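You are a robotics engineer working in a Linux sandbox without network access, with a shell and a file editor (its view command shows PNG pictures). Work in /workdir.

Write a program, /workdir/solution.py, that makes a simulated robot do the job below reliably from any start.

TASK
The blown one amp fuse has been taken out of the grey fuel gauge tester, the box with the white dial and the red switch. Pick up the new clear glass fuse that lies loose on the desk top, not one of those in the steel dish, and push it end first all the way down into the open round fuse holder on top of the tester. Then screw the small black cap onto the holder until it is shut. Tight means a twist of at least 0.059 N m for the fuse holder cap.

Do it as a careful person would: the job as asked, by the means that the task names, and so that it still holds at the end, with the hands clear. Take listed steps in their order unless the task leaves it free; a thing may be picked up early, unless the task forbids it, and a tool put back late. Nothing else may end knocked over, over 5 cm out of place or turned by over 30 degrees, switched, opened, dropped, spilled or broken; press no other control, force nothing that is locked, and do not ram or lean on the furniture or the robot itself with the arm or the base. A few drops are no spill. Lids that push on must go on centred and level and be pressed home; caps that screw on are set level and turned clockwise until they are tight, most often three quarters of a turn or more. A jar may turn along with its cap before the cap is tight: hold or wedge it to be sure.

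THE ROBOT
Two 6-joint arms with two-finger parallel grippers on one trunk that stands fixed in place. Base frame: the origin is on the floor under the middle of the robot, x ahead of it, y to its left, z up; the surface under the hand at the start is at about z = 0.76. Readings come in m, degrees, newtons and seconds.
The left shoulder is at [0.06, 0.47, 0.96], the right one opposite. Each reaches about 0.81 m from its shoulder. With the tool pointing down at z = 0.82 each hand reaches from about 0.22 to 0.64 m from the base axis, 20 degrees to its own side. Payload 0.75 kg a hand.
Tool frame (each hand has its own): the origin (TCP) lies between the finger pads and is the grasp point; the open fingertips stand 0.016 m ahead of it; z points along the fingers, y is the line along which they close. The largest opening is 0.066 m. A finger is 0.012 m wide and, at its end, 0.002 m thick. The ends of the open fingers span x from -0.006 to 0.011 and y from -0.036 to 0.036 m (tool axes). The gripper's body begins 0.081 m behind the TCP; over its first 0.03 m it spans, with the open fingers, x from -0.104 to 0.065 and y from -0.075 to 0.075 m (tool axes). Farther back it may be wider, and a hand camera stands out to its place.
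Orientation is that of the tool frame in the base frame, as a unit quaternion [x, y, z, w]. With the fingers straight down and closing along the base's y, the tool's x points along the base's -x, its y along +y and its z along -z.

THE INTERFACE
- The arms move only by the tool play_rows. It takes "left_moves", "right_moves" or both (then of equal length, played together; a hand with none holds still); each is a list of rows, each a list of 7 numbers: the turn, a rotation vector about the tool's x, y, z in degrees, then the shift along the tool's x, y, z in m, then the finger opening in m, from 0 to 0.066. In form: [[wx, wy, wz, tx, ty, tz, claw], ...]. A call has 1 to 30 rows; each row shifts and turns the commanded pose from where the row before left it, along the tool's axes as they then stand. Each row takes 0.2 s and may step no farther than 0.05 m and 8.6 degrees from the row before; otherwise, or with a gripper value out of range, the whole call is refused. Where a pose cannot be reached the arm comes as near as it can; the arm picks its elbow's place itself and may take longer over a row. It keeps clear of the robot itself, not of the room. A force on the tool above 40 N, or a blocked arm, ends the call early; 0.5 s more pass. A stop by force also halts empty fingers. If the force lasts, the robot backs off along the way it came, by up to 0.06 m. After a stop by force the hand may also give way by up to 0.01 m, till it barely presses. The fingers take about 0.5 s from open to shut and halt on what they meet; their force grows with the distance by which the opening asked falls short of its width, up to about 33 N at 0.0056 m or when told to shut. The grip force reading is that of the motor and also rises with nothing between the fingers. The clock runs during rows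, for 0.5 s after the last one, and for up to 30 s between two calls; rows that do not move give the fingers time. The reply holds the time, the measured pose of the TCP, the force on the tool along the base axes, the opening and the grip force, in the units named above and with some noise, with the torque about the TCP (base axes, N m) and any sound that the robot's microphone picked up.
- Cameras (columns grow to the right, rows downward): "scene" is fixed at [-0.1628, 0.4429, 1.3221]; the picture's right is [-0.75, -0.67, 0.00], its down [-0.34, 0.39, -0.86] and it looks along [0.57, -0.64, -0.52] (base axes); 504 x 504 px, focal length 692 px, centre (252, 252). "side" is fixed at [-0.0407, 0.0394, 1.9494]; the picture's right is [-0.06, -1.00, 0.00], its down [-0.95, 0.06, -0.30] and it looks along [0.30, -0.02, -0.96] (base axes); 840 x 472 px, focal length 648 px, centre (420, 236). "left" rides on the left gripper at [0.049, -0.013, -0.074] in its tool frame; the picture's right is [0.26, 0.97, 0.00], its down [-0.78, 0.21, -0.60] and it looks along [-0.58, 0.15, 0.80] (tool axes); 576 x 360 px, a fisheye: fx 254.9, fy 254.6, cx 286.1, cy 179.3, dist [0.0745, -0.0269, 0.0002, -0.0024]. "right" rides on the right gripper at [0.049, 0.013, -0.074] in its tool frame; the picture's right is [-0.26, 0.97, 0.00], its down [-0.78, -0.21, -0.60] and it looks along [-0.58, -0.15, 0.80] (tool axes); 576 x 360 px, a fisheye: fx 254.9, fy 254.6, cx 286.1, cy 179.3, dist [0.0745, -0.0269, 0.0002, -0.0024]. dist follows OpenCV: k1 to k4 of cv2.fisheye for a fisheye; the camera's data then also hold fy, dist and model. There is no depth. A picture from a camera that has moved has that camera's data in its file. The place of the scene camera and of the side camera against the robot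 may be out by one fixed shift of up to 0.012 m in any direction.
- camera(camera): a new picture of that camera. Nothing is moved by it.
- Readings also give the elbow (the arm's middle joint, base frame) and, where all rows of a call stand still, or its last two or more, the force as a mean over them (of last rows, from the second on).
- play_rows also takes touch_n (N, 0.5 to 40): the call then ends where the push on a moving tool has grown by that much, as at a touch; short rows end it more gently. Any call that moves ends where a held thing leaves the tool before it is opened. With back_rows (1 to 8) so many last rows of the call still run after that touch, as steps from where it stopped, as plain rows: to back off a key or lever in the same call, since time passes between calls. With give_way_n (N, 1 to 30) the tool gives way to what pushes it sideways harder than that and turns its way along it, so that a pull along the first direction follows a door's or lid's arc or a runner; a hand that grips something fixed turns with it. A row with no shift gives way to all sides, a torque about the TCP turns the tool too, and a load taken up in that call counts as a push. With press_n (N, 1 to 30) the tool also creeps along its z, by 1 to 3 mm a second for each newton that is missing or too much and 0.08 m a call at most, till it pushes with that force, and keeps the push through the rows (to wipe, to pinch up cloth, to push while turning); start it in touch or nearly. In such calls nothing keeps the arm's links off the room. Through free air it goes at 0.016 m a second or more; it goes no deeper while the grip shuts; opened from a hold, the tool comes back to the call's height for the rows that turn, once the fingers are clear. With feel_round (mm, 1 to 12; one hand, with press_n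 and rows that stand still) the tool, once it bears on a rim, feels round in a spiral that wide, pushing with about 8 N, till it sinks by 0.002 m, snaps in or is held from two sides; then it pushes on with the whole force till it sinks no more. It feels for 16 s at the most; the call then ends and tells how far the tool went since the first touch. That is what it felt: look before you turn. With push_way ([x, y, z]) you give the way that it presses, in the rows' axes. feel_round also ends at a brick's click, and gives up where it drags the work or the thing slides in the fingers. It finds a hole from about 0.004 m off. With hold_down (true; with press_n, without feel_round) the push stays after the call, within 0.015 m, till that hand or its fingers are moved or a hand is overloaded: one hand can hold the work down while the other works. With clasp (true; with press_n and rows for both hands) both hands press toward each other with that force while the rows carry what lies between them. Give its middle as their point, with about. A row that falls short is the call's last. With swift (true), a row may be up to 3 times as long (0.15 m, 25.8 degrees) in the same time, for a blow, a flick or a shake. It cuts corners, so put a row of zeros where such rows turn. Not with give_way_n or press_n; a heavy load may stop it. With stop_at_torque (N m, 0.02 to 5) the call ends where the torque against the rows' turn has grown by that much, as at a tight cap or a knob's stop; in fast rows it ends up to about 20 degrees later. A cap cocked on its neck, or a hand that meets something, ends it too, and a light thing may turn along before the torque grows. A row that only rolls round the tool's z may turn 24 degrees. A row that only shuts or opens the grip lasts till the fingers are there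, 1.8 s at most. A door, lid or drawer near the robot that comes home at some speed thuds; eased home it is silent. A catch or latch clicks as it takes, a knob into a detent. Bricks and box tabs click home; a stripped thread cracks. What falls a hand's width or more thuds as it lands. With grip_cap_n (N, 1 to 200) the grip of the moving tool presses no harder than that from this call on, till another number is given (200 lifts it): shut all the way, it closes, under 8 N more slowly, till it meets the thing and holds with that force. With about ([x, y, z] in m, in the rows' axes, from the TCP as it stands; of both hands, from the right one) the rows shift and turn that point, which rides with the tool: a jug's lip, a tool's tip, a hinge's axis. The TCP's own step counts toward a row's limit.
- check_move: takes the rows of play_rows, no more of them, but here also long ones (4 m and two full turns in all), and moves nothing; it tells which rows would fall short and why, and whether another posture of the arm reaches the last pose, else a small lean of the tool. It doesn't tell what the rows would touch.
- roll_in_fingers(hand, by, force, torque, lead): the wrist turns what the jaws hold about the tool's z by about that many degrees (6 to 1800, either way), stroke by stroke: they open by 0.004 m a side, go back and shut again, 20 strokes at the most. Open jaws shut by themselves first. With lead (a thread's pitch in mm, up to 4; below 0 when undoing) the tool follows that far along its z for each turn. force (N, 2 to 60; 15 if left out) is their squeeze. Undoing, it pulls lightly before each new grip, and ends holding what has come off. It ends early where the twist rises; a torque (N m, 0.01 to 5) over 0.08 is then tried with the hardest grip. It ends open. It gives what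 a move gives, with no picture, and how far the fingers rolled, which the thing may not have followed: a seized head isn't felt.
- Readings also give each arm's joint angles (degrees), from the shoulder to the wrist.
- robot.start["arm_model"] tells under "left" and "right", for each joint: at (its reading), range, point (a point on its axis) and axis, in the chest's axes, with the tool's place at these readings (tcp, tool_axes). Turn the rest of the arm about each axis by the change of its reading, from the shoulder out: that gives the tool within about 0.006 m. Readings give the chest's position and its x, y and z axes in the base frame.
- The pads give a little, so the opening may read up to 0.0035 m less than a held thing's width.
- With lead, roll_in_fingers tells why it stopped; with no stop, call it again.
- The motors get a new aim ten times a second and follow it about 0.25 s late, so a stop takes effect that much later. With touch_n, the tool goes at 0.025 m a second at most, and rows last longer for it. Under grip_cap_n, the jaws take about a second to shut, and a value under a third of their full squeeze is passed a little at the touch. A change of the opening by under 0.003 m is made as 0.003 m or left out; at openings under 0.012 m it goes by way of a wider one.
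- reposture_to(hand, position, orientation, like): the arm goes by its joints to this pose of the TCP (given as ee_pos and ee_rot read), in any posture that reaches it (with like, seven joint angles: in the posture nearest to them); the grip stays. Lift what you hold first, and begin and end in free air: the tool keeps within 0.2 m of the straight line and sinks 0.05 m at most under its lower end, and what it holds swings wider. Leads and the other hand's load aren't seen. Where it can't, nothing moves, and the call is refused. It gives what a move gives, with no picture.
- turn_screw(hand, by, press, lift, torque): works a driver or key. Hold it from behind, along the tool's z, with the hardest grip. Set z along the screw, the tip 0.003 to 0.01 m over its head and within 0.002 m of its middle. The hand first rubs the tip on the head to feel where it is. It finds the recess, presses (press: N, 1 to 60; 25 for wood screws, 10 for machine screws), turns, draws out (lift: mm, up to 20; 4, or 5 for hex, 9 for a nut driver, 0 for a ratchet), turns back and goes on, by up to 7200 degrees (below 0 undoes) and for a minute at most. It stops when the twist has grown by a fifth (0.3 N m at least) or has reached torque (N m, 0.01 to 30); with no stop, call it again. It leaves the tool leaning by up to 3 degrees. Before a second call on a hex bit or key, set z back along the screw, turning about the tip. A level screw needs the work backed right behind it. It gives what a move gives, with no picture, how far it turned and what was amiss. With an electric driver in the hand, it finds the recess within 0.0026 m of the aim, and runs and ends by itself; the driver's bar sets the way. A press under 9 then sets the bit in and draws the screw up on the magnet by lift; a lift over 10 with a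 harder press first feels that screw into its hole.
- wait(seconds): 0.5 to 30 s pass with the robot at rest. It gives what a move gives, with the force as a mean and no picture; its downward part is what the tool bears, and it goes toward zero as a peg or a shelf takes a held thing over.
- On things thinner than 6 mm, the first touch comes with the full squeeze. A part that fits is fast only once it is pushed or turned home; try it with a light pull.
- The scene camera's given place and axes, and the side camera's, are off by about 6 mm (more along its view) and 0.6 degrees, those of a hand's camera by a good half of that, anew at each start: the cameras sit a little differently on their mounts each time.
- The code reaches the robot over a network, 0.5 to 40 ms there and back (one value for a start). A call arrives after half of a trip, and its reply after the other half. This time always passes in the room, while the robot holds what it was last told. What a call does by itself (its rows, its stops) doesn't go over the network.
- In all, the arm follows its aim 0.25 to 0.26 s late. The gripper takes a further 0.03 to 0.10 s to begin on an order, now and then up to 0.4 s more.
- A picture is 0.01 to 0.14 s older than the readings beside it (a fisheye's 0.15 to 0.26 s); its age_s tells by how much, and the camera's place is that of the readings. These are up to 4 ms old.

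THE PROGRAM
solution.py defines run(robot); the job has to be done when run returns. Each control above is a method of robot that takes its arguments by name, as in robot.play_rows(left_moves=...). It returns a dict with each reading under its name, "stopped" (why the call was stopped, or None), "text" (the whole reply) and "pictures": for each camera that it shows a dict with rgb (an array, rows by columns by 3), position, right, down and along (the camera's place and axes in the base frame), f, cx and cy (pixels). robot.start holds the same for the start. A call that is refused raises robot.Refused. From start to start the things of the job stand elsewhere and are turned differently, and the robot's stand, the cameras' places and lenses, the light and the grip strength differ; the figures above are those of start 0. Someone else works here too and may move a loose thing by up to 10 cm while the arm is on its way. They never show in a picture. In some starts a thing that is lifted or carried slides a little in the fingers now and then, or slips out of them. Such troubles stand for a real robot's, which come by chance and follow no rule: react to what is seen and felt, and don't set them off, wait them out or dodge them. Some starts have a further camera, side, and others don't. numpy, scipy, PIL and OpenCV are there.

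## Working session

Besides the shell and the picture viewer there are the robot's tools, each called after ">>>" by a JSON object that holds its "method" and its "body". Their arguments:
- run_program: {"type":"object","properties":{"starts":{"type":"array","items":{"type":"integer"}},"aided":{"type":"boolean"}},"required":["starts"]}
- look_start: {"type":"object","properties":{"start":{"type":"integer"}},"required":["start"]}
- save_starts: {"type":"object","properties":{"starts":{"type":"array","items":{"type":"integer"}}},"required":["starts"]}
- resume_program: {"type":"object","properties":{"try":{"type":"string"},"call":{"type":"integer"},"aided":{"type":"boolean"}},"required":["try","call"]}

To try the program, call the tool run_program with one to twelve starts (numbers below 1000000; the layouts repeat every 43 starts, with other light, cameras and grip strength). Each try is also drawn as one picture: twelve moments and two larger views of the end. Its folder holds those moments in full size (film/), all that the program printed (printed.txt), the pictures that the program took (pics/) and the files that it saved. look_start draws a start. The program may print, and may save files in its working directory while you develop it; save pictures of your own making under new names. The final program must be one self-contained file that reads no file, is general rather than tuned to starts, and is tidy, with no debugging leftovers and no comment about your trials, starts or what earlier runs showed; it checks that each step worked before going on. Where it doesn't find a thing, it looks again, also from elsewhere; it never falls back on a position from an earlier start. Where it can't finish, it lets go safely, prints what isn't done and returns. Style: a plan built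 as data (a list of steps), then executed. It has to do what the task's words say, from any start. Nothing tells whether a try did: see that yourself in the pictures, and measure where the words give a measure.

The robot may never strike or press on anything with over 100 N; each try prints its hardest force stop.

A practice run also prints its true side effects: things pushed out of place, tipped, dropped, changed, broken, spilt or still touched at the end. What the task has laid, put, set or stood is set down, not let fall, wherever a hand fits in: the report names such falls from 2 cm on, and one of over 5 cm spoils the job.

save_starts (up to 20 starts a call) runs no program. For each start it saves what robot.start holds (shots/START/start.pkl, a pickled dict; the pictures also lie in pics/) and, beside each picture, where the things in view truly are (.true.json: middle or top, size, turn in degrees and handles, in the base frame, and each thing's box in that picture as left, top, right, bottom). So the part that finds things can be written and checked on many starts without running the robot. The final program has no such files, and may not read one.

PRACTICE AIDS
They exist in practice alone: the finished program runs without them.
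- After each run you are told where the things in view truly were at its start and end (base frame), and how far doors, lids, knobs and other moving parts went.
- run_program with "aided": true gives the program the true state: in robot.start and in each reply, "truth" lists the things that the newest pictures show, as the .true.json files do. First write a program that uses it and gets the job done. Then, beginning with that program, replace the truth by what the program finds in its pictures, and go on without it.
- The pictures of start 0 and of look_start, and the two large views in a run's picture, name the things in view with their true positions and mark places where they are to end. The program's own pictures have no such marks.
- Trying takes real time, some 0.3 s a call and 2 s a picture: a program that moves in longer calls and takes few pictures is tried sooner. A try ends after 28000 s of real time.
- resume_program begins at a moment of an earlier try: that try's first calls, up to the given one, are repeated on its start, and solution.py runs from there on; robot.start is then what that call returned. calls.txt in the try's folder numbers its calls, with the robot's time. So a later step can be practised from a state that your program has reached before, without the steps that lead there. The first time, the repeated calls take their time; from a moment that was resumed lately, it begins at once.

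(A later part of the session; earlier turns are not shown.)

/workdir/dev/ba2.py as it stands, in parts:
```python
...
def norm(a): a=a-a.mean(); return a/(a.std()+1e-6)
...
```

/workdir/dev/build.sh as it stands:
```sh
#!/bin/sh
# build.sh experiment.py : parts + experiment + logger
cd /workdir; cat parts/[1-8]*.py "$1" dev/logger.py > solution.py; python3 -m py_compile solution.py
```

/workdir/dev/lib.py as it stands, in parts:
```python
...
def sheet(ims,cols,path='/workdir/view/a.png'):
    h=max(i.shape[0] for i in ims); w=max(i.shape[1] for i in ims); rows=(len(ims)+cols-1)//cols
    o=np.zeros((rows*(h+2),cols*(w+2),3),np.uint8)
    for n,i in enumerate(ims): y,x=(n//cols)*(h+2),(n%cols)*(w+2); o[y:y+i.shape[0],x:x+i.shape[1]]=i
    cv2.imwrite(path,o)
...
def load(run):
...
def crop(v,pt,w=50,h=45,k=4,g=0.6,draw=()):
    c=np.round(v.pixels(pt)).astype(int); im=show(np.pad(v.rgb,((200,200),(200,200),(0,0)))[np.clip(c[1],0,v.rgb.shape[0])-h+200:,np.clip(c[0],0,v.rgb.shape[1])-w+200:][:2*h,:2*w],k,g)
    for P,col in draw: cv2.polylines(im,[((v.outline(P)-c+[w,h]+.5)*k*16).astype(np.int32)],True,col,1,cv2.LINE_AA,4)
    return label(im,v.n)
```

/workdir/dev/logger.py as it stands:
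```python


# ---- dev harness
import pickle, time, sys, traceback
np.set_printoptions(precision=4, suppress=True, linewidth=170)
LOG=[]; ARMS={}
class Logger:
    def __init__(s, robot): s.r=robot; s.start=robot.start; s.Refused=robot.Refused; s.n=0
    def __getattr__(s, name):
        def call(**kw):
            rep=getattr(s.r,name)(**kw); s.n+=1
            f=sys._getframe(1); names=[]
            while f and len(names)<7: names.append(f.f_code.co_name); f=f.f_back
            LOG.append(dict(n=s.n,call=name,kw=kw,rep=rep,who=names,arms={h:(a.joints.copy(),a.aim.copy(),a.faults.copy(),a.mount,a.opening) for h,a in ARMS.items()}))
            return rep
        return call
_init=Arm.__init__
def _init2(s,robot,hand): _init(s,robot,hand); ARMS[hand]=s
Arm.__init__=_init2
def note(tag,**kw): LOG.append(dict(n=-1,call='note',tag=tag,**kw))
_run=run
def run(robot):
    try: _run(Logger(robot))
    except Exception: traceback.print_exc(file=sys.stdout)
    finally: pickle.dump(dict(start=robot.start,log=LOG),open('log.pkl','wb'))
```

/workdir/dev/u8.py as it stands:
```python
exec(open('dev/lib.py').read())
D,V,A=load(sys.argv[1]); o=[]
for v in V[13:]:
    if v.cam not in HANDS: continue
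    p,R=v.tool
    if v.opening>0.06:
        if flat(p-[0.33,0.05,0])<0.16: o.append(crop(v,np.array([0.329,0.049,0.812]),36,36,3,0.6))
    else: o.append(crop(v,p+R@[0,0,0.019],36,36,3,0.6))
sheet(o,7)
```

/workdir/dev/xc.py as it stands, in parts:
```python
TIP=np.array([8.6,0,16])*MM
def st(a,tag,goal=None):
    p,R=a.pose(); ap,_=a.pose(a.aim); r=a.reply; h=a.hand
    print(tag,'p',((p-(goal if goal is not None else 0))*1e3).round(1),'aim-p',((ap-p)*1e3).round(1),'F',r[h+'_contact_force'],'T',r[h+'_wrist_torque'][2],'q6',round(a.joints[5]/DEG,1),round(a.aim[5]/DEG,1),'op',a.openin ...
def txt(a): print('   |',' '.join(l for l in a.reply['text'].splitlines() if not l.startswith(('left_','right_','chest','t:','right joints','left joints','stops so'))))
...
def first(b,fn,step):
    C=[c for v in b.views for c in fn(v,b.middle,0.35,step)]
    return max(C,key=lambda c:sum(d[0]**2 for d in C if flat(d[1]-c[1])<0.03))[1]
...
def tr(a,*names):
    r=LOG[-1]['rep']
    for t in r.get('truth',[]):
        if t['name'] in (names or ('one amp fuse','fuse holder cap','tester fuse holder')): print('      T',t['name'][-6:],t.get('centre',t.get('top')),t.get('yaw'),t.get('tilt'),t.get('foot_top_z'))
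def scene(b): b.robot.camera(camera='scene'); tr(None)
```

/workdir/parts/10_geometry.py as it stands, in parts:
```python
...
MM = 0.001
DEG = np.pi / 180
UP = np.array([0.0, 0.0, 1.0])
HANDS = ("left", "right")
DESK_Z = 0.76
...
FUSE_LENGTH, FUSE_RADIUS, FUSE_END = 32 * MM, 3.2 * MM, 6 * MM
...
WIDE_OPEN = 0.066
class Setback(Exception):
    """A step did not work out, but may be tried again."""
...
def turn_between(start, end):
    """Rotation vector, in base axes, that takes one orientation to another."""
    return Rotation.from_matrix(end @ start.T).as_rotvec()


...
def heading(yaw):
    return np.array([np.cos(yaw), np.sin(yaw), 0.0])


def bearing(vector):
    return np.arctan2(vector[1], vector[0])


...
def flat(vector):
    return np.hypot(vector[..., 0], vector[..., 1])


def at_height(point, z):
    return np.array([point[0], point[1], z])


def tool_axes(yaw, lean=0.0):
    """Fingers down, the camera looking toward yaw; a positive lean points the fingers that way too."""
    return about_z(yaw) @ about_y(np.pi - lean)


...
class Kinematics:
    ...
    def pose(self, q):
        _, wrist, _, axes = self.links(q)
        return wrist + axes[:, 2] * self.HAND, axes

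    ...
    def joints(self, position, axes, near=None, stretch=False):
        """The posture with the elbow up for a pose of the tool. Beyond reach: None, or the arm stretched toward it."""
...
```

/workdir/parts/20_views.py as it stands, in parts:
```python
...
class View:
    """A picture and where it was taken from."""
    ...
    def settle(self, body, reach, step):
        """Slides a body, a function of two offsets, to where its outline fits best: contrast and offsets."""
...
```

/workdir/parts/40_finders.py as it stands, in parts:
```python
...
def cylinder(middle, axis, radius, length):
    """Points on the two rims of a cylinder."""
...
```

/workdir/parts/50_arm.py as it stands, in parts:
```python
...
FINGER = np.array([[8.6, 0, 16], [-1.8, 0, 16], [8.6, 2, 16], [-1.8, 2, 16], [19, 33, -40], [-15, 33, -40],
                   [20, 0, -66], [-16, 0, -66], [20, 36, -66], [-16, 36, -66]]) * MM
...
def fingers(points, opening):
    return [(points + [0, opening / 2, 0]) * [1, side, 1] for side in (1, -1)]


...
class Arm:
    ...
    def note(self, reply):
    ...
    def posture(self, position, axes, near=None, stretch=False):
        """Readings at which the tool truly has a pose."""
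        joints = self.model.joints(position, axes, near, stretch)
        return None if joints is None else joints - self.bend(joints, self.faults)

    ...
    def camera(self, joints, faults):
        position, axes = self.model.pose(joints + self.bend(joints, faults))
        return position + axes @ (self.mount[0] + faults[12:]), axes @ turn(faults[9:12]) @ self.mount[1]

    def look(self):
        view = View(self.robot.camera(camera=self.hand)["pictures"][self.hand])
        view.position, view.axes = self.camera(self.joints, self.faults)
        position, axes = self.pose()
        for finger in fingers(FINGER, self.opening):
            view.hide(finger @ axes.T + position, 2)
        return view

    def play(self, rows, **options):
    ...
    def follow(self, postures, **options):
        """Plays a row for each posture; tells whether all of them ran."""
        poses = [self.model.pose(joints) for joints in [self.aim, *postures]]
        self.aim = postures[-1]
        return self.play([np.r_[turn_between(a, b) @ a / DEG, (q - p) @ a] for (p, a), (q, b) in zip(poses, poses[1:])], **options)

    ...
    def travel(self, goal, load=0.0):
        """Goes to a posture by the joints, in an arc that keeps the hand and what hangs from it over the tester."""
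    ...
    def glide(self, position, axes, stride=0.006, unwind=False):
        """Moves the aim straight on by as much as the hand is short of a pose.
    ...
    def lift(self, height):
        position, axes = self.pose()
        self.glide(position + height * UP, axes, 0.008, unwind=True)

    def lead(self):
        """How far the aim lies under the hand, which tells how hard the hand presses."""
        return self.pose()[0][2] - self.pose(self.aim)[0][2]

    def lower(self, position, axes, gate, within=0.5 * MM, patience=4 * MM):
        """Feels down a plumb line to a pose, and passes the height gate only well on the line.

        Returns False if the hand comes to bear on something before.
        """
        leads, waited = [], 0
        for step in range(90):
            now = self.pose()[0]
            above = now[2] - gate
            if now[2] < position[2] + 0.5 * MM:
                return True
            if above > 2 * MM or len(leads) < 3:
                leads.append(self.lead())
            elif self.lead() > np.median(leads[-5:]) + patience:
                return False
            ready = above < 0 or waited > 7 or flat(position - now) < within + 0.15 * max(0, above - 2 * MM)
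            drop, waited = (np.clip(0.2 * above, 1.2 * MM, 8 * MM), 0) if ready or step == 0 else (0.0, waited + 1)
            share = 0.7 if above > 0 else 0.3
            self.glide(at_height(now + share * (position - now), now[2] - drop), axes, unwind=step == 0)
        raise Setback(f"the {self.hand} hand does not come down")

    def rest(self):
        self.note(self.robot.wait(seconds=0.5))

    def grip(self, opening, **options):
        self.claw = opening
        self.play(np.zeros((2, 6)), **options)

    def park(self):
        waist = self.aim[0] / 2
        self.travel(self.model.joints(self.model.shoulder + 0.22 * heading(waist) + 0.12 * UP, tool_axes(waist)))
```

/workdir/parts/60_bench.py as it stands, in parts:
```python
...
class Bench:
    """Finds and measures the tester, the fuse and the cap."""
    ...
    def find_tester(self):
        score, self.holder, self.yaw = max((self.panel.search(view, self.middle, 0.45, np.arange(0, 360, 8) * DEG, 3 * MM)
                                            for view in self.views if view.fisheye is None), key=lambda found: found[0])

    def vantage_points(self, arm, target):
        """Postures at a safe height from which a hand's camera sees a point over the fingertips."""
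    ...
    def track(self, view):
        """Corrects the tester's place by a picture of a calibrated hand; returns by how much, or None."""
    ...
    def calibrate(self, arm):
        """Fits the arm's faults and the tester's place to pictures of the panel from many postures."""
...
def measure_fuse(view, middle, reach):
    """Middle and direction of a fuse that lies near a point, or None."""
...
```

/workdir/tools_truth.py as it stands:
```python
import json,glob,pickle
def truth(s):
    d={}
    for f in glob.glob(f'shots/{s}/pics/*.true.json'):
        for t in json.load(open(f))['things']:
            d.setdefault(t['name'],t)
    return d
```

```bash
cd /workdir && cp dev/xc.py dev/x8.py && cat >> dev/x8.py <<'E'
def shift(a,d):
    p,R=a.model.pose(a.aim); q=a.model.joints(p+d,R,a.aim); a.aim=q; a.play([np.r_[0,0,0,d@R]])
def land(a,g,axes,tip,gain,least,frac):
    P=[]
    a.glide(g+0.022*UP-axes@tip,axes,unwind=True)
    for k in range(60):
        p,R=a.pose(); e=p+R@tip-g; P.append(e)
        if e[2]<-1*MM: break
        shift(a,at_height(-gain*e,-np.clip(frac*e[2],least,4*MM)))
    P=np.array(P); near=P[P[:,2]<2*MM]
    return P,flat(near[np.argmin(np.abs(near[:,2]))]),flat(near).max(),np.linalg.norm(turn_between(R,axes))/DEG
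def run(robot):
    b=Bench(robot)
    for a in b.arms: a.park()
    a=b.arms[1]; tip=np.array([-11,0,31])*MM; rng=np.random.default_rng(0)
    for g,yaw,lean in (((0.33,-0.06,0.85),280,-45),((0.40,-0.03,0.85),200,-45),((0.36,-0.02,0.85),57,0)):
        g=np.array(g); axes=tool_axes(yaw*DEG,lean*DEG); q=a.posture(g+0.04*UP-axes@tip,axes); print('q',q/DEG)
        a.travel(q)
        for gain,least,frac in ((0.7,1.2*MM,0.15),(0.4,1.2*MM,0.15),(0.4,0.7*MM,0.12)):
            out=[]
            for t in range(4):
                a.glide(g+0.035*UP-axes@tip+0.03*heading(rng.uniform(0,6.3)),axes,0.015); a.glide(g+0.035*UP-axes@tip,axes,0.015)
                P,e,m,r=land(a,g,axes,tip,gain,least,frac); out.append('%.1f/%.1f(%d,%.1f)'%(e*1e3,m*1e3,len(P),r)); note('land',P=P)
                a.lift(0.03)
            print(gain,least,' '.join(out))
E
dev/build.sh dev/x8.py
```

```text
(no output)
```

>>> {"method": "run_program", "body": {"starts": [0], "aided": true}}

```text
start 0: the program ran to its end; ended at 725 s after 836 calls; force stops 0; side effects: none; picture: runs/014_start0/film.png
truly, at the start (base frame, m): one amp fuse middle [0.37, -0.06, 0.763], turned -90.0 degrees; tester fuse holder top [0.288, 0.033, 0.794], turned -102.0 degrees; fuel gauge tester middle [0.327, 0.078, 0.795], turned -102.0 degrees; fuel gauge needle middle [0.327, 0.127, 0.812], turned to -0.0 degrees (shut 0.0, open 100.0); tester switch middle [0.297, 0.073, 0.814], turned to -10.0 degrees (shut -10.0, open 10.0); tester battery middle [0.378, 0.113, 0.796], turned -102.0 degrees; fuse holder cap middle [0.44, -0.08, 0.77], turned -90.0 degrees; test probe middle [0.514, 0.262, 0.768], turned 108.0 degrees; test probe middle [0.54, 0.253, 0.768], turned 104.0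 degrees; smoked five amp fuse middle [0.61, -0.088, 0.767], turned -90.0 degrees; red lead plug middle [0.628, 0.27, 0.797], turned -70.0 degrees; five amp fuse middle [0.61, -0.064, 0.767], turned -85.0 degrees; fuse dish middle [0.61, -0.065, 0.77], turned -90.0 degrees; fifteen amp fuse middle [0.614, -0.076, 0.767], turned -95.0 degrees; black lead plug middle [0.61, 0.302, 0.797], turned -70.0 degrees; smoked one amp fuse middle [0.635, -0.07, 0.767], turned 0.0 degrees
truly, at the end (base frame, m): one amp fuse middle [0.37, -0.06, 0.763], turned -90.0 degrees; tester fuse holder top [0.288, 0.033, 0.794], turned -102.0 degrees; fuel gauge tester middle [0.327, 0.078, 0.795], turned -102.0 degrees; tester switch middle [0.297, 0.073, 0.814], turned to -10.0 degrees (shut -10.0, open 10.0); fuse holder cap middle [0.44, -0.08, 0.77], turned -90.0 degrees; tester battery middle [0.378, 0.113, 0.796], turned -102.0 degrees; fuel gauge needle middle [0.327, 0.127, 0.812], turned to -0.0 degrees (shut 0.0, open 100.0); five amp fuse middle [0.61, -0.064, 0.767], turned -85.0 degrees; fuse dish middle [0.61, -0.065, 0.77], turned -90.0 degrees; smoked five amp fuse middle [0.61, -0.088, 0.767], turned -90.0 degrees; fifteen amp fuse middle [0.614, -0.076, 0.767], turned -95.0 degrees; smoked one amp fuse middle [0.635, -0.07, 0.767], turned 0.0 degrees; test probe middle [0.514, 0.262, 0.768], turned 108.0 degrees; test probe middle [0.54, 0.253, 0.768], turned 104.0 degrees; monitor power key middle [0.74, -0.037, 0.842], slid to -0.0 (shut 0.0, open 0.001); soldering iron power key middle [0.692, -0.231, 0.809], slid to -0.0 (shut 0.0, open 0.001)
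truly, parts that move: fuel gauge needle turns from 0 (shut) to 100 (open) degrees: -0 at the start, -0 to -0 on the way, -0 at the end; tester switch turns from -10 (shut) to 10 (open) degrees: -10 at the start, -10 to -10 on the way, -10 at the end; monitor power key slides from 0 (shut) to 1 (open) mm: -0 at the start, -0 to -0 on the way, -0 at the end; soldering iron power key slides from 0 (shut) to 1 (open) mm: -0 at the start, -0 to -0 on the way, -0 at the end
q [ 40.8735  16.9885 107.2063  57.8842  45.7715  82.1978]
0.7 0.0012 0.5/1.0(18,0.7) 0.4/0.6(16,0.3) 1.5/1.9(18,1.2) 1.0/1.0(19,1.4)
0.4 0.0012 0.3/0.3(16,1.0) 1.0/1.4(14,0.1) 0.1/0.5(17,0.4) 0.4/0.8(16,0.5)
0.4 0.0007 1.2/1.7(20,0.3) 0.5/0.6(21,0.3) 0.5/1.0(24,0.7) 0.7/1.0(25,1.3)
q [ 63.3658  23.3403  96.8693 -54.0265  36.8667 -98.478 ]
0.7 0.0012 0.8/0.8(18,0.6) 1.5/2.2(15,1.0) 0.5/1.2(17,0.4) 0.4/0.6(21,1.9)
0.4 0.0012 0.7/0.7(17,1.0) 0.7/0.7(17,0.7) 0.4/0.6(16,0.5) 0.1/0.3(17,0.9)
0.4 0.0007 0.8/1.2(23,0.6) 0.7/1.3(27,1.7) 1.1/1.4(21,0.1) 1.1/1.1(18,0.4)
q [56.2956 38.1898 59.1397  0.     82.6706 -0.7044]
0.7 0.0012 0.4/0.5(17,0.4) 1.2/1.2(12,0.7) 0.5/0.6(24,1.6) 0.5/0.9(25,1.5)
0.4 0.0012 0.3/0.5(18,0.4) 0.3/0.3(17,0.1) 0.5/0.6(18,0.3) 0.3/1.2(16,0.3)
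0.4 0.0007 0.4/0.8(35,1.4) 1.0/1.2(23,0.4) 0.2/0.8(25,0.5) 0.4/0.7(36,1.7)
```

```bash
cd /workdir && cat > dev/w7.py <<'E'
exec(open('dev/lib.py').read())
o=[]
for run in ('008','009','012'):
    D,V,A=load(run); h=[e for e in D['log'] if e.get('tag')=='held'][0]; held,along=h['held'],h['along']
    perp=np.cross([0,1,0],along)
    for v in V[13:]:
        if v.cam not in HANDS or not 0.003<v.opening<0.007: continue
        p,R=v.tool; v.clear[:]=1; top=held-along*0.016; res=[]
        for r in (2.7,2.85,3.0,3.2):
            body=lambda x:cylinder(p+R@(top+perp*x[0]+[0,x[1],0]),R@along,r*MM,1e-5)
            c,x=v.settle(body,3*MM,0.4*MM); res.append((c,r,x*1e3,body(x)))
        c,r,x,B=max(res,key=lambda t:t[0]); print(run,v.n,[round(t[0],2) for t in res],x, res[1][2])
        o.append(crop(v,p+R@[0,0,0.017],22,28,4,0.5,[(res[1][3],(0,255,0))]))
sheet(o,8)
E
python3 dev/w7.py
```

```text
008 64 [np.float64(0.75), np.float64(0.73), np.float64(0.76), np.float64(0.71)] [0.4 0.7] [0.5 0.7]
008 67 [np.float64(0.77), np.float64(0.82), np.float64(0.86), np.float64(0.85)] [0.8 0.1] [ 0.7 -0.1]
008 79 [np.float64(0.64), np.float64(0.67), np.float64(0.66), np.float64(0.61)] [0.4 0.5] [0.4 0.5]
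008 86 [np.float64(0.61), np.float64(0.64), np.float64(0.65), np.float64(0.62)] [0.4 0.5] [0.4 0.6]
008 118 [np.float64(0.64), np.float64(0.68), np.float64(0.68), np.float64(0.62)] [0.5 0.5] [0.5 0.6]
008 125 [np.float64(0.62), np.float64(0.65), np.float64(0.62), np.float64(0.57)] [0.5 0.4] [0.5 0.4]
008 156 [np.float64(0.52), np.float64(0.53), np.float64(0.55), np.float64(0.58)] [0.9 0.3] [0.5 0.6]
008 163 [np.float64(0.55), np.float64(0.57), np.float64(0.58), np.float64(0.57)] [0.9 0.5] [0.5 0.5]
008 175 [np.float64(0.54), np.float64(0.57), np.float64(0.58), np.float64(0.59)] [1.  0.2] [0.5 0.5]
009 61 [np.float64(0.72), np.float64(0.76), np.float64(0.78), np.float64(0.77)] [0.1 0.3] [0.2 0.6]
009 64 [np.float64(0.82), np.float64(0.78), np.float64(0.82), np.float64(0.75)] [0.7 0.3] [0.8 0.4]
009 69 [np.float64(0.72), np.float64(0.73), np.float64(0.72), np.float64(0.68)] [0.3 0.3] [0.3 0.3]
009 83 [np.float64(0.74), np.float64(0.83), np.float64(0.85), np.float64(0.83)] [0.7 0.5] [0.7 0.5]
009 85 [np.float64(0.63), np.float64(0.65), np.float64(0.64), np.float64(0.63)] [ 3.1 -0.4] [ 3.1 -0.4]
009 92 [np.float64(0.73), np.float64(0.76), np.float64(0.74), np.float64(0.68)] [ 3.2 -0.4] [ 3.2 -0.4]
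009 112 [np.float64(0.72), np.float64(0.69), np.float64(0.7), np.float64(0.65)] [0.4 0.9] [-0.6  0.7]
009 113 [np.float64(0.72), np.float64(0.68), np.float64(0.69), np.float64(0.66)] [0.3 1. ] [-0.7  0.7]
012 74 [np.float64(0.7), np.float64(0.73), np.float64(0.75), np.float64(0.71)] [0.9 0.6] [0.9 0.6]
012 77 [np.float64(0.83), np.float64(0.81), np.float64(0.79), np.float64(0.75)] [1.7 0.3] [1.5 0.5]
012 82 [np.float64(0.77), np.float64(0.79), np.float64(0.75), np.float64(0.67)] [1.9 0.6] [1.9 0.6]
012 114 [np.float64(0.7), np.float64(0.74), np.float64(0.79), np.float64(0.77)] [2.  0.5] [2.  0.4]
012 120 [np.float64(0.82), np.float64(0.86), np.float64(0.87), np.float64(0.81)] [1.6 0.6] [1.7 0.6]
012 150 [np.float64(0.69), np.float64(0.72), np.float64(0.72), np.float64(0.68)] [1.6 0.5] [1.6 0.5]
012 156 [np.float64(0.87), np.float64(0.9), np.float64(0.9), np.float64(0.82)] [1.7 0.6] [1.8 0.5]
012 190 [np.float64(0.67), np.float64(0.72), np.float64(0.72), np.float64(0.74)] [2.2 0.6] [1.8 0. ]
012 196 [np.float64(0.9), np.float64(0.94), np.float64(0.95), np.float64(0.93)] [1.7 0.6] [1.7 0.5]
012 234 [np.float64(0.7), np.float64(0.75), np.float64(0.74), np.float64(0.7)] [1.7 0.5] [1.7 0.5]
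```

View /workdir/view/a.png

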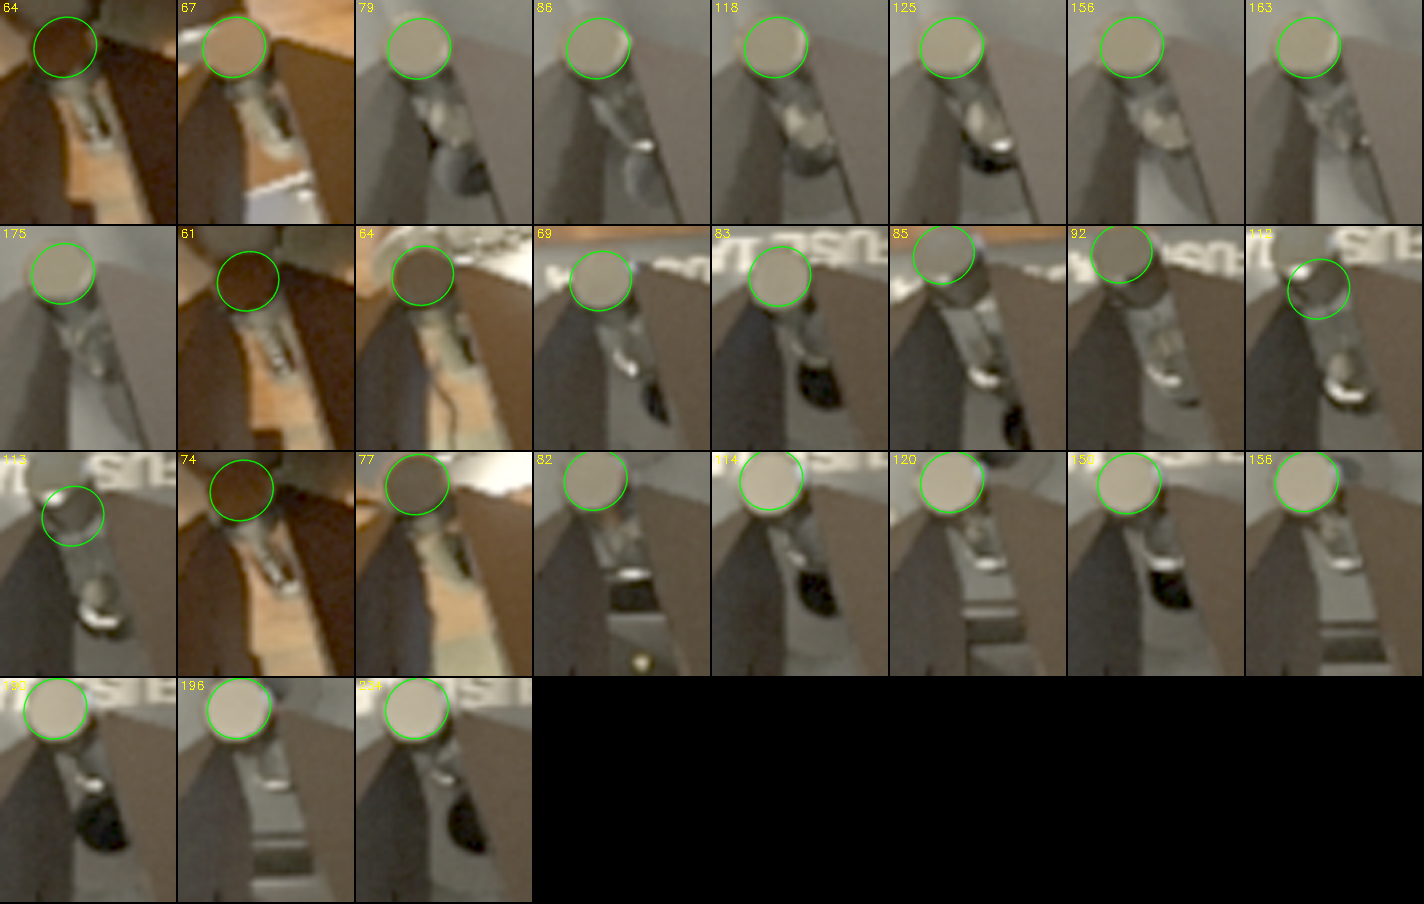

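```bash
cd /workdir && python3 - <<'E'
p='parts/50_arm.py'; s=open(p).read()
a=s.index("    def lower("); b=s.index("    def rest(")
s=s[:a]+'''    def shift(self, step):
        """Moves the aim without turning it, which shakes the hand least."""
        position, axes = self.model.pose(self.aim)
        if not self.follow([self.model.joints(position + step, axes, self.aim, True)]):
            raise Setback(f"the {self.hand} hand was stopped: {self.reply['stopped']}")

    def where(self, point):
        position, axes = self.pose()
        return position + axes @ point

    def lower(self, point, goal, axes, gate, within=0.8 * MM, patience=3 * MM):
        """Lets a point of the tool down a plumb line to a goal, and past the height gate only well on the line.

        Returns False if the hand comes to bear on something before.
        """
        self.glide(at_height(goal, max(gate + 0.018, 0.4 * gate + 0.6 * self.where(point)[2])) - axes @ point, axes, unwind=True)
        leads, waited, last = [], 0, np.inf
        for _ in range(90):
            now = self.where(point)
            above, off = now[2] - gate, goal - now
            if off[2] > -0.5 * MM:
                return True
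            if above > 2 * MM or not leads:
                leads.append(self.lead())
            elif self.lead() > np.median(leads[-4:]) + patience:
                return False
            drop, share = np.clip(0.15 * above, 1.4 * MM, 5 * MM), 0.4
            if above < 2 * MM:
                share = 0.3 * (now[2] < last - 0.5 * MM)
            elif flat(off) > within + 0.2 * (above - 2 * MM) and waited < 8:
                drop, waited = 0.0, waited + 1
            last = now[2]
            self.shift(at_height(share * off, -drop))
        raise Setback(f"the {self.hand} hand does not come down")

'''+s[b:]
s=s.replace('''    def look(self):
        view = View(self.robot.camera(camera=self.hand)["pictures"][self.hand])
        view.position, view.axes = self.camera(self.joints, self.faults)
        position, axes = self.pose()
        for finger in fingers(FINGER, self.opening):
''','''    def look(self, masked=True):
        view = View(self.robot.camera(camera=self.hand)["pictures"][self.hand])
        view.position, view.axes = self.camera(self.joints, self.faults)
        position, axes = self.pose()
        for finger in fingers(FINGER, self.opening) * masked:
''')
open(p,'w').write(s)
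E
cp dev/xc.py dev/x9.py && cat >> dev/x9.py <<'E'
def pth(a,pt,g,n0):
    P=[a.pose(e['arms'][a.hand][0]) for e in LOG[n0:] if e['call']=='play_rows']+[a.pose()]
    print('   path',' '.join('(%.1f %.1f %.1f)'%tuple((p+R@pt-g)*1e3) for p,R in P[-22:]))
def disc(a,held,along):
    v=a.look(False); p,R=a.pose(); perp=np.cross([0,1,0],along); top=held-along*0.016
    c,x=v.settle(lambda x:cylinder(p+R@(top+perp*x[0]+[0,x[1],0]),R@along,2.9*MM,1e-5),3*MM,0.4*MM); print('disc',round(c,2),x*1e3)
    return held+perp*x[0]+[0,x[1],0]
def run(robot):
    b=Bench(robot); b.find_tester()
    for a in b.arms: a.park()
    a=b.arms[1]; b.calibrate(a); print('holder',b.holder)
    f=first(b,spot_fuses,0.0015); above(b,a,f)
    f,u=measure_fuse(a.look(),f,0.04); print('fuse',f,u)
    u=u*np.sign(u[0]); axes=tool_axes(bearing(u),45*DEG)
    g=at_height(f-u*(FUSE_LENGTH/2-6*MM),DESK_Z)
    a.claw=0.02; a.travel(a.posture(g+0.11*UP-axes@TIP,axes)); n=len(LOG); a.glide(g+0.04*UP-axes@TIP,axes,0.015)
    a.lower(TIP,g-0.006*UP,axes,g[2]+1*MM,1*MM); pth(a,TIP,g,n)
    a.look(); a.grip(0.0); st(a,'shut',g); 
    p,R=a.pose(); held=(at_height(f,(p+R@TIP)[2]+FUSE_RADIUS)-p)@R*[1,0,1]; along=u@R*[1,0,1]; print('held',held*1e3,along); note('held',held=held,along=along)
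    disc(a,held,along)
    a.lift(0.02); a.lift(0.11); disc(a,held,along); tr(a,'one amp fuse')
    yaw=280*DEG; axes=tool_axes(yaw,-45*DEG); tip=held+along*FUSE_LENGTH/2
    a.travel(a.posture(b.holder-axes@tip+0.05*UP+0.035*heading(yaw),axes),0.02)
    for off in (0*UP, heading(yaw)*1.3*MM, heading(yaw+2.1)*1.3*MM, heading(yaw-2.1)*1.3*MM):
        a.glide(b.holder-axes@tip+0.035*UP+0.035*heading(yaw),axes); a.rest(); print('track',b.track(a.look())); tr(a,'one amp fuse')
        held=disc(a,held,along); tip=held+along*FUSE_LENGTH/2; g=b.holder
        a.glide(g+0.035*UP-axes@tip,axes,0.015); n=len(LOG)
        r=a.lower(tip,g+off-0.02*UP,axes,g[2]); pth(a,tip,g,n); print(r,off*1e3); st(a,'end',g-axes@tip); a.look(); tr(a,'one amp fuse','tester fuse holder')
        if (a.where(tip)-g)[2]<-4*MM: break
        for i in range(3): a.lift(0.01)
    else: return
    for i in range(4): a.shift(-2*MM*UP); st(a,'deep',g-axes@tip)
    a.look(); tr(a)
    a.grip(0.03); a.look(); tr(a); a.lift(0.06); a.look(); tr(a); scene(b)
    a.claw=WIDE_OPEN; a.lift(0.04)
    V=b.vantage_points(a,b.holder)
    for q in V[::len(V)//3]: a.travel(q); a.look()
    axes=tool_axes(1.0); a.claw=0; tipc=np.array([3.4,0,16])*MM; g=b.holder
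    a.travel(a.posture(g+0.06*UP-axes@tipc,axes)); n=len(LOG); a.lower(tipc,g-0.01*UP,axes,g[2]+0.018); pth(a,tipc,g,n); a.look(); tr(a)
    for i in range(10):
        a.shift(at_height((g-a.where(tipc))*0.3,-3*MM)); st(a,'push',g-axes@tipc)
        if a.reply['text'].count('\n')>21: txt(a)
    a.look(); tr(a); a.lift(0.03); a.lift(0.06); a.claw=WIDE_OPEN
    for q in V[::len(V)//3]: a.travel(q); a.look()
    tr(a)
E
dev/build.sh dev/x9.py
```

```text
(no output)
```

>>> {"method": "run_program", "body": {"starts": [2], "aided": true}}

```text
start 2: the program ran to its end; ended at 228 s after 211 calls; force stops 0; side effects: none; picture: runs/015_start2/film.png
truly, at the start (base frame, m): one amp fuse middle [0.37, -0.11, 0.763], turned -90.0 degrees; tester fuse holder top [0.321, 0.052, 0.794], turned 180.0 degrees; fuel gauge tester middle [0.373, 0.024, 0.795], turned 180.0 degrees; tester switch middle [0.362, 0.052, 0.814], turned to -10.0 degrees (shut -10.0, open 10.0); fuel gauge needle middle [0.421, 0.034, 0.812], turned to -0.0 degrees (shut 0.0, open 100.0); tester battery middle [0.418, -0.019, 0.796], turned 180.0 degrees; fuse holder cap middle [0.44, -0.13, 0.77], turned -90.0 degrees; test probe middle [0.514, 0.212, 0.768], turned 108.0 degrees; test probe middle [0.539, 0.203, 0.768], turned 104.0 degrees; smoked five amp fuse middle [0.61, -0.138, 0.767], turned -90.0 degrees; five amp fuse middle [0.61, -0.114, 0.767], turned -85.0 degrees; fuse dish middle [0.61, -0.115, 0.77], turned -90.0 degrees; fifteen amp fuse middle [0.614, -0.126, 0.767], turned -95.0 degrees; black lead plug middle [0.61, 0.252, 0.797], turned -70.0 degrees; red lead plug middle [0.628, 0.22, 0.797], turned -70.0 degrees; smoked one amp fuse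 middle [0.635, -0.12, 0.767], turned 0.0 degrees
truly, at the end (base frame, m): one amp fuse middle [0.321, 0.054, 0.81], turned -148.0 degrees; tester fuse holder top [0.321, 0.053, 0.794], turned 179.0 degrees; fuel gauge tester middle [0.373, 0.024, 0.795], turned 179.0 degrees; tester switch middle [0.362, 0.053, 0.814], turned to -10.0 degrees (shut -10.0, open 10.0); tester battery middle [0.417, -0.019, 0.796], turned 179.0 degrees; fuse holder cap middle [0.44, -0.13, 0.77], turned -90.0 degrees; test probe middle [0.514, 0.212, 0.768], turned 108.0 degrees; test probe middle [0.539, 0.203, 0.768], turned 104.0 degrees; red lead plug middle [0.628, 0.22, 0.797], turned -70.0 degrees; black lead plug middle [0.61, 0.252, 0.797], turned -70.0 degrees; five amp fuse middle [0.61, -0.114, 0.767], turned -85.0 degrees; fuse dish middle [0.61, -0.115, 0.77], turned -90.0 degrees; fifteen amp fuse middle [0.614, -0.126, 0.767], turned -95.0 degrees; smoked five amp fuse middle [0.61, -0.138, 0.767], turned -90.0 degrees; smoked one amp fuse middle [0.635, -0.12, 0.767], turned 0.0 degrees; multimeter dial middle [0.663, 0.255, 0.801], turned to 0.0 degrees (shut 0.0, open 135.0)
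truly, parts that move: tester switch turns from -10 (shut) to 10 (open) degrees: -10 at the start, -10 to -10 on the way, -10 at the end; fuel gauge needle turns from 0 (shut) to 100 (open) degrees: -0 at the start, -0 to -0 on the way, 0 at the end; multimeter dial turns from 0 (shut) to 135 (open) degrees: 0 at the start, 0 to 0 on the way, 0 at the end
 0.833]
      T holder [0.321, 0.053, 0.794] 179.0 None None
      T er cap [0.44, -0.13, 0.77] -90.0 0 [0.76, 0.78]
      T p fuse [0.321, 0.054, 0.817] -147.0 2 [0.801, 0.833]
      T holder [0.321, 0.053, 0.794] 179.0 None None
      T er cap [0.44, -0.13, 0.77] -90.0 0 [0.76, 0.78]
      T p fuse [0.321, 0.054, 0.817] -147.0 2 [0.801, 0.833]
      T holder [0.321, 0.053, 0.794] 179.0 None None
      T er cap [0.44, -0.13, 0.77] -90.0 0 [0.76, 0.78]
      T p fuse [0.321, 0.054, 0.817] -147.0 2 [0.801, 0.833]
      T holder [0.321, 0.053, 0.794] 179.0 None None
      T er cap [0.44, -0.13, 0.77] -90.0 0 [0.76, 0.78]
   path (-0.3 0.3 62.4) (0.6 2.5 49.1) (-0.2 -0.4 35.3) (0.5 -0.4 33.8) (0.4 -0.2 31.8) (1.3 0.5 31.7) (0.5 -1.2 24.7) (0.4 -1.3 24.4) (0.5 -1.2 24.6) (0.5 -1.0 24.7) (0.9 -0.2 24.7) (1.3 0.8 23.8) (1.7 1.0 22.4) (1.6 1.2 22.2) (0.4 -0.5 18.3) (0.3 -1.0 16.7) (0.4 -0.6 16.6) (0.4 -0.6 16.6) (0.7 -0.0 16.4) (0.7 0.1 16.5) (1.0 0.8 16.5) (1.2 1.2 16.6)
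      T p fuse [0.321, 0.054, 0.81] -147.0 4 [0.794, 0.826]
      T holder [0.321, 0.053, 0.794] 179.0 None None
      T er cap [0.44, -0.13, 0.77] -90.0 0 [0.76, 0.78]
push p [ 1.1  1.3 16.6] aim-p [-5.2 -1.6 -9.3] F [14.5, 23.5, 14.5] T 0.03 q6 5.0 5.1 op 0.0 17.6 
push p [ 1.1  1.3 16.6] aim-p [ -5.6  -2.  -12.3] F [12.9, 21.2, 15.8] T 0.02 q6 5.0 5.1 op 0.0 18.0 
push p [ 1.1  1.2 16.6] aim-p [ -6.   -2.4 -15.3] F [11.5, 21.2, 17.8] T 0.06 q6 5.0 5.1 op 0.0 17.6 
push p [ 1.1  1.2 16.7] aim-p [ -6.3  -2.8 -18.4] F [9.7, 19.1, 19.3] T 0.0 q6 5.0 5.1 op 0.0 17.1 
push p [ 1.1  1.1 16.7] aim-p [ -6.7  -3.2 -21.4] F [10.1, 18.3, 21.0] T 0.05 q6 5.0 5.1 op 0.0 17.5 
push p [ 1.2  1.2 16.6] aim-p [ -7.2  -3.7 -24.4] F [10.9, 17.4, 23.0] T 0.02 q6 5.0 5.1 op 0.0 17.6 
push p [ 1.6  1.7 16.9] aim-p [ -8.   -4.8 -27.6] F [9.4, 14.8, 24.6] T 0.05 q6 5.0 5.1 op 0.0 17.6 
push p [ 1.5  1.7 16.9] aim-p [ -8.6  -5.4 -30.7] F [9.3, 16.6, 24.4] T 0.04 q6 5.0 5.0 op 0.0 17.2 
push p [ 1.5  1.6 16.9] aim-p [ -9.1  -6.  -33.7] F [11.1, 16.6, 27.3] T 0.04 q6 5.0 5.0 op 0.0 17.7 
push p [ 1.5  1.5 17. ] aim-p [ -9.7  -6.6 -36.7] F [11.7, 17.1, 28.0] T 0.03 q6 5.0 5.0 op 0.0 17.3 
      T p fuse [0.322, 0.054, 0.81] -147.0 5 [0.794, 0.827]
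      T holder [0.321, 0.053, 0.794] 179.0 None None
      T er cap [0.44, -0.13, 0.77] -90.0 0 [0.76, 0.78]
      T p fuse [0.321, 0.054, 0.81] -148.0 5 [0.794, 0.826]
      T holder [0.321, 0.053, 0.794] 179.0 None None
      T er cap [0.44, -0.13, 0.77] -90.0 0 [0.76, 0.78]
```

```bash
cd /workdir && head -c 3600 runs/015_start2/printed.txt; python3 dev/u8.py 015
```

```text
holder [0.3286 0.0484 0.8102]
fuse [ 0.3765 -0.1142  0.7632] [1.     0.0018 0.    ]
   path (2.0 6.9 57.6) (0.0 0.9 35.2) (-0.2 -0.2 30.2) (0.3 -2.1 24.5) (-0.4 -3.8 19.5) (-0.4 -3.7 15.6) (0.3 -1.8 15.4) (-0.5 -1.0 14.2) (-0.7 -1.1 11.4) (-0.5 -1.0 10.0) (-0.4 -1.0 8.4) (0.0 0.3 8.0) (0.2 0.7 6.5) (0.1 0.9 5.8) (0.1 1.0 4.8) (0.3 1.6 3.3) (0.5 2.2 2.6) (0.7 2.7 2.7) (0.3 2.0 0.7) (0.4 2.3 0.3) (0.5 2.7 0.3) (0.6 3.0 0.3)
shut p [-4.4  2.9 17.7] aim-p [ -2.8  -3.3 -11.6] F [-4.6, -7.1, 13.1] T 0.11 q6 129.5 130.0 op 0.005 24.3 
held [-0.1068 -0.     20.1932] [-0.7067 -0.      0.7075]
disc 0.73 [0.3 0.5]
disc 0.81 [0.2 0.6]
      T p fuse [0.37, -0.109, 0.888] -89.0 90 [0.884, 0.893]
track [-0.0002  0.0007  0.0001]
      T p fuse [0.328, 0.02, 0.86] -147.0 1 [0.844, 0.876]
disc 0.84 [1.1 0.6]
   path (1.9 -2.2 35.6) (2.2 1.6 23.1) (2.4 2.1 21.2) (2.0 2.2 19.2) (1.8 1.8 16.1) (1.2 1.5 14.0) (0.3 0.3 11.7) (0.1 -0.1 9.9) (-0.6 0.3 7.9) (-0.7 -0.1 6.2) (-1.3 -0.3 3.7) (-1.4 -0.3 3.5) (-1.5 -0.8 2.0) (-1.5 -0.5 1.4) (-1.4 -0.2 0.7) (-1.3 0.4 0.7) (-1.2 0.4 0.9) (-1.0 0.7 0.7)
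False [0. 0. 0.]
end p [-1.3  0.4  0.6] aim-p [  0.4  -1.2 -11.1] F [-4.6, -7.5, 9.0] T 0.28 q6 83.2 83.1 op 0.005 23.7 
      T p fuse [0.319, 0.053, 0.826] -147.0 0 [0.81, 0.842]
      T holder [0.321, 0.052, 0.794] 179.0 None None
track [ 0.      0.     -0.0001]
      T p fuse [0.328, 0.021, 0.867] -147.0 0 [0.851, 0.883]
disc 0.83 [0. 0.]
   path (-0.8 -0.8 11.4) (-0.1 -1.5 10.0) (-0.3 -1.7 7.7) (-0.1 -1.6 6.4) (-0.4 -2.2 3.3) (-0.2 -2.3 3.2) (0.1 -2.5 3.0) (0.1 -2.5 2.3) (0.3 -2.4 2.3) (0.3 -2.4 2.3) (0.3 -2.3 2.2) (0.4 -2.3 2.2) (0.7 -2.1 1.0) (0.9 -1.9 1.0) (0.8 -1.6 -1.1) (0.9 -1.4 -1.9) (0.9 -1.0 -3.3) (1.0 -0.5 -3.9) (1.2 -0.0 -4.2) (1.1 0.3 -4.9) (1.1 0.5 -6.0) (1.1 0.6 -6.4)
False [ 0.2257 -1.2803  0.    ]
end p [ 0.9  0.4 -6.5] aim-p [ -3.   -2.2 -10.4] F [3.5, 3.6, 6.2] T 0.28 q6 82.5 82.3 op 0.005 24.4 
      T p fuse [0.321, 0.053, 0.819] -147.0 0 [0.803, 0.835]
      T holder [0.321, 0.052, 0.794] 179.0 None None
deep p [ 1.   0.5 -7.1] aim-p [ -3.1  -2.2 -11.8] F [2.5, 0.6, 9.1] T 0.29 q6 82.1 81.9 op 0.005 23.5 
deep p [ 1.1  0.5 -7.9] aim-p [ -3.2  -2.3 -13.1] F [-3.6, -6.8, 10.2] T 0.33 q6 82.0 81.6 op 0.005 24.3 
deep p [ 1.1  0.9 -8. ] aim-p [ -3.2  -2.7 -15. ] F [-3.4, -6.3, 12.5] T 0.3 q6 81.9 81.2 op 0.005 23.3 
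deep p [ 0.8  1.2 -8.2] aim-p [ -2.9  -3.1 -16.8] F [-6.3, -7.6, 13.1] T 0.22 q6 81.6 80.9 op 0.005 24.6 
      T p fuse [0.321, 0.054, 0.817] -147.0 2 [0.801, 0.833]
      T holder [0.321, 0.053, 0.794] 179.0 None None
      T er cap [0.44, -0.13, 0.77] -90.0 0 [0.76, 0.78]
      T p fuse [0.321, 0.054, 0.817] -147.0 2 [0.801, 0.833]
      T holder [0.321, 0.053, 0.794] 179.0 None None
      T er cap [0.44, -0.13, 0.77] -90.0 0 [0.76, 0.78]
      T p fuse [0.321, 0.054, 0.817] -147.0 2 [0.801, 0.833]
      T holder [0.321, 0.053, 0.794] 179.0 None None
      T er cap [0.44, -0.13, 0.77] -90.0 0 [0.76, 0.78]
      T p fuse [0.321, 0.054, 0.817] -147.0 2 [0.801, 0.833]
      T holder [0.321, 0.053, 0.794] 179.0 None None
      T er cap [0.44, -0.13, 0.77] -90.0 0 [0.76, 0.78]
   path (-0.3 0.3 62.4) (0.6 2.5 49.1) (-0.2 -0.4 35.3) (0.5 -0.4 33.8) (0.4 -0.2 31.8) (1.3 0.5 31.7) (0.5 -1.2 24.7) (0.4 -1.3 24.4) (0.5 -1.2 24.6) (0.5 -1.0 24.7) (0.9 -0.2 24.7) (1.3 0.8 23.8) (1.7 1.0 22.4) (1.6 1.2 22.2) (0.4 -0.5 18.3) (0.3 -1.0 16.7) (0.4 -0.6 16.6) (0.4 -0.6 16.6) (0.7 -0.0 16.4) (0.7 0.1 16.5) (1.0 0.8 16.5) (1.2 1.2 16.6)
      T p fuse [0.321, 0.054, 0.81] -147.0 4 [0.794, 0.826]
      T holder [0.321, 0.053, 0.794] 179.0 None None
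  
```

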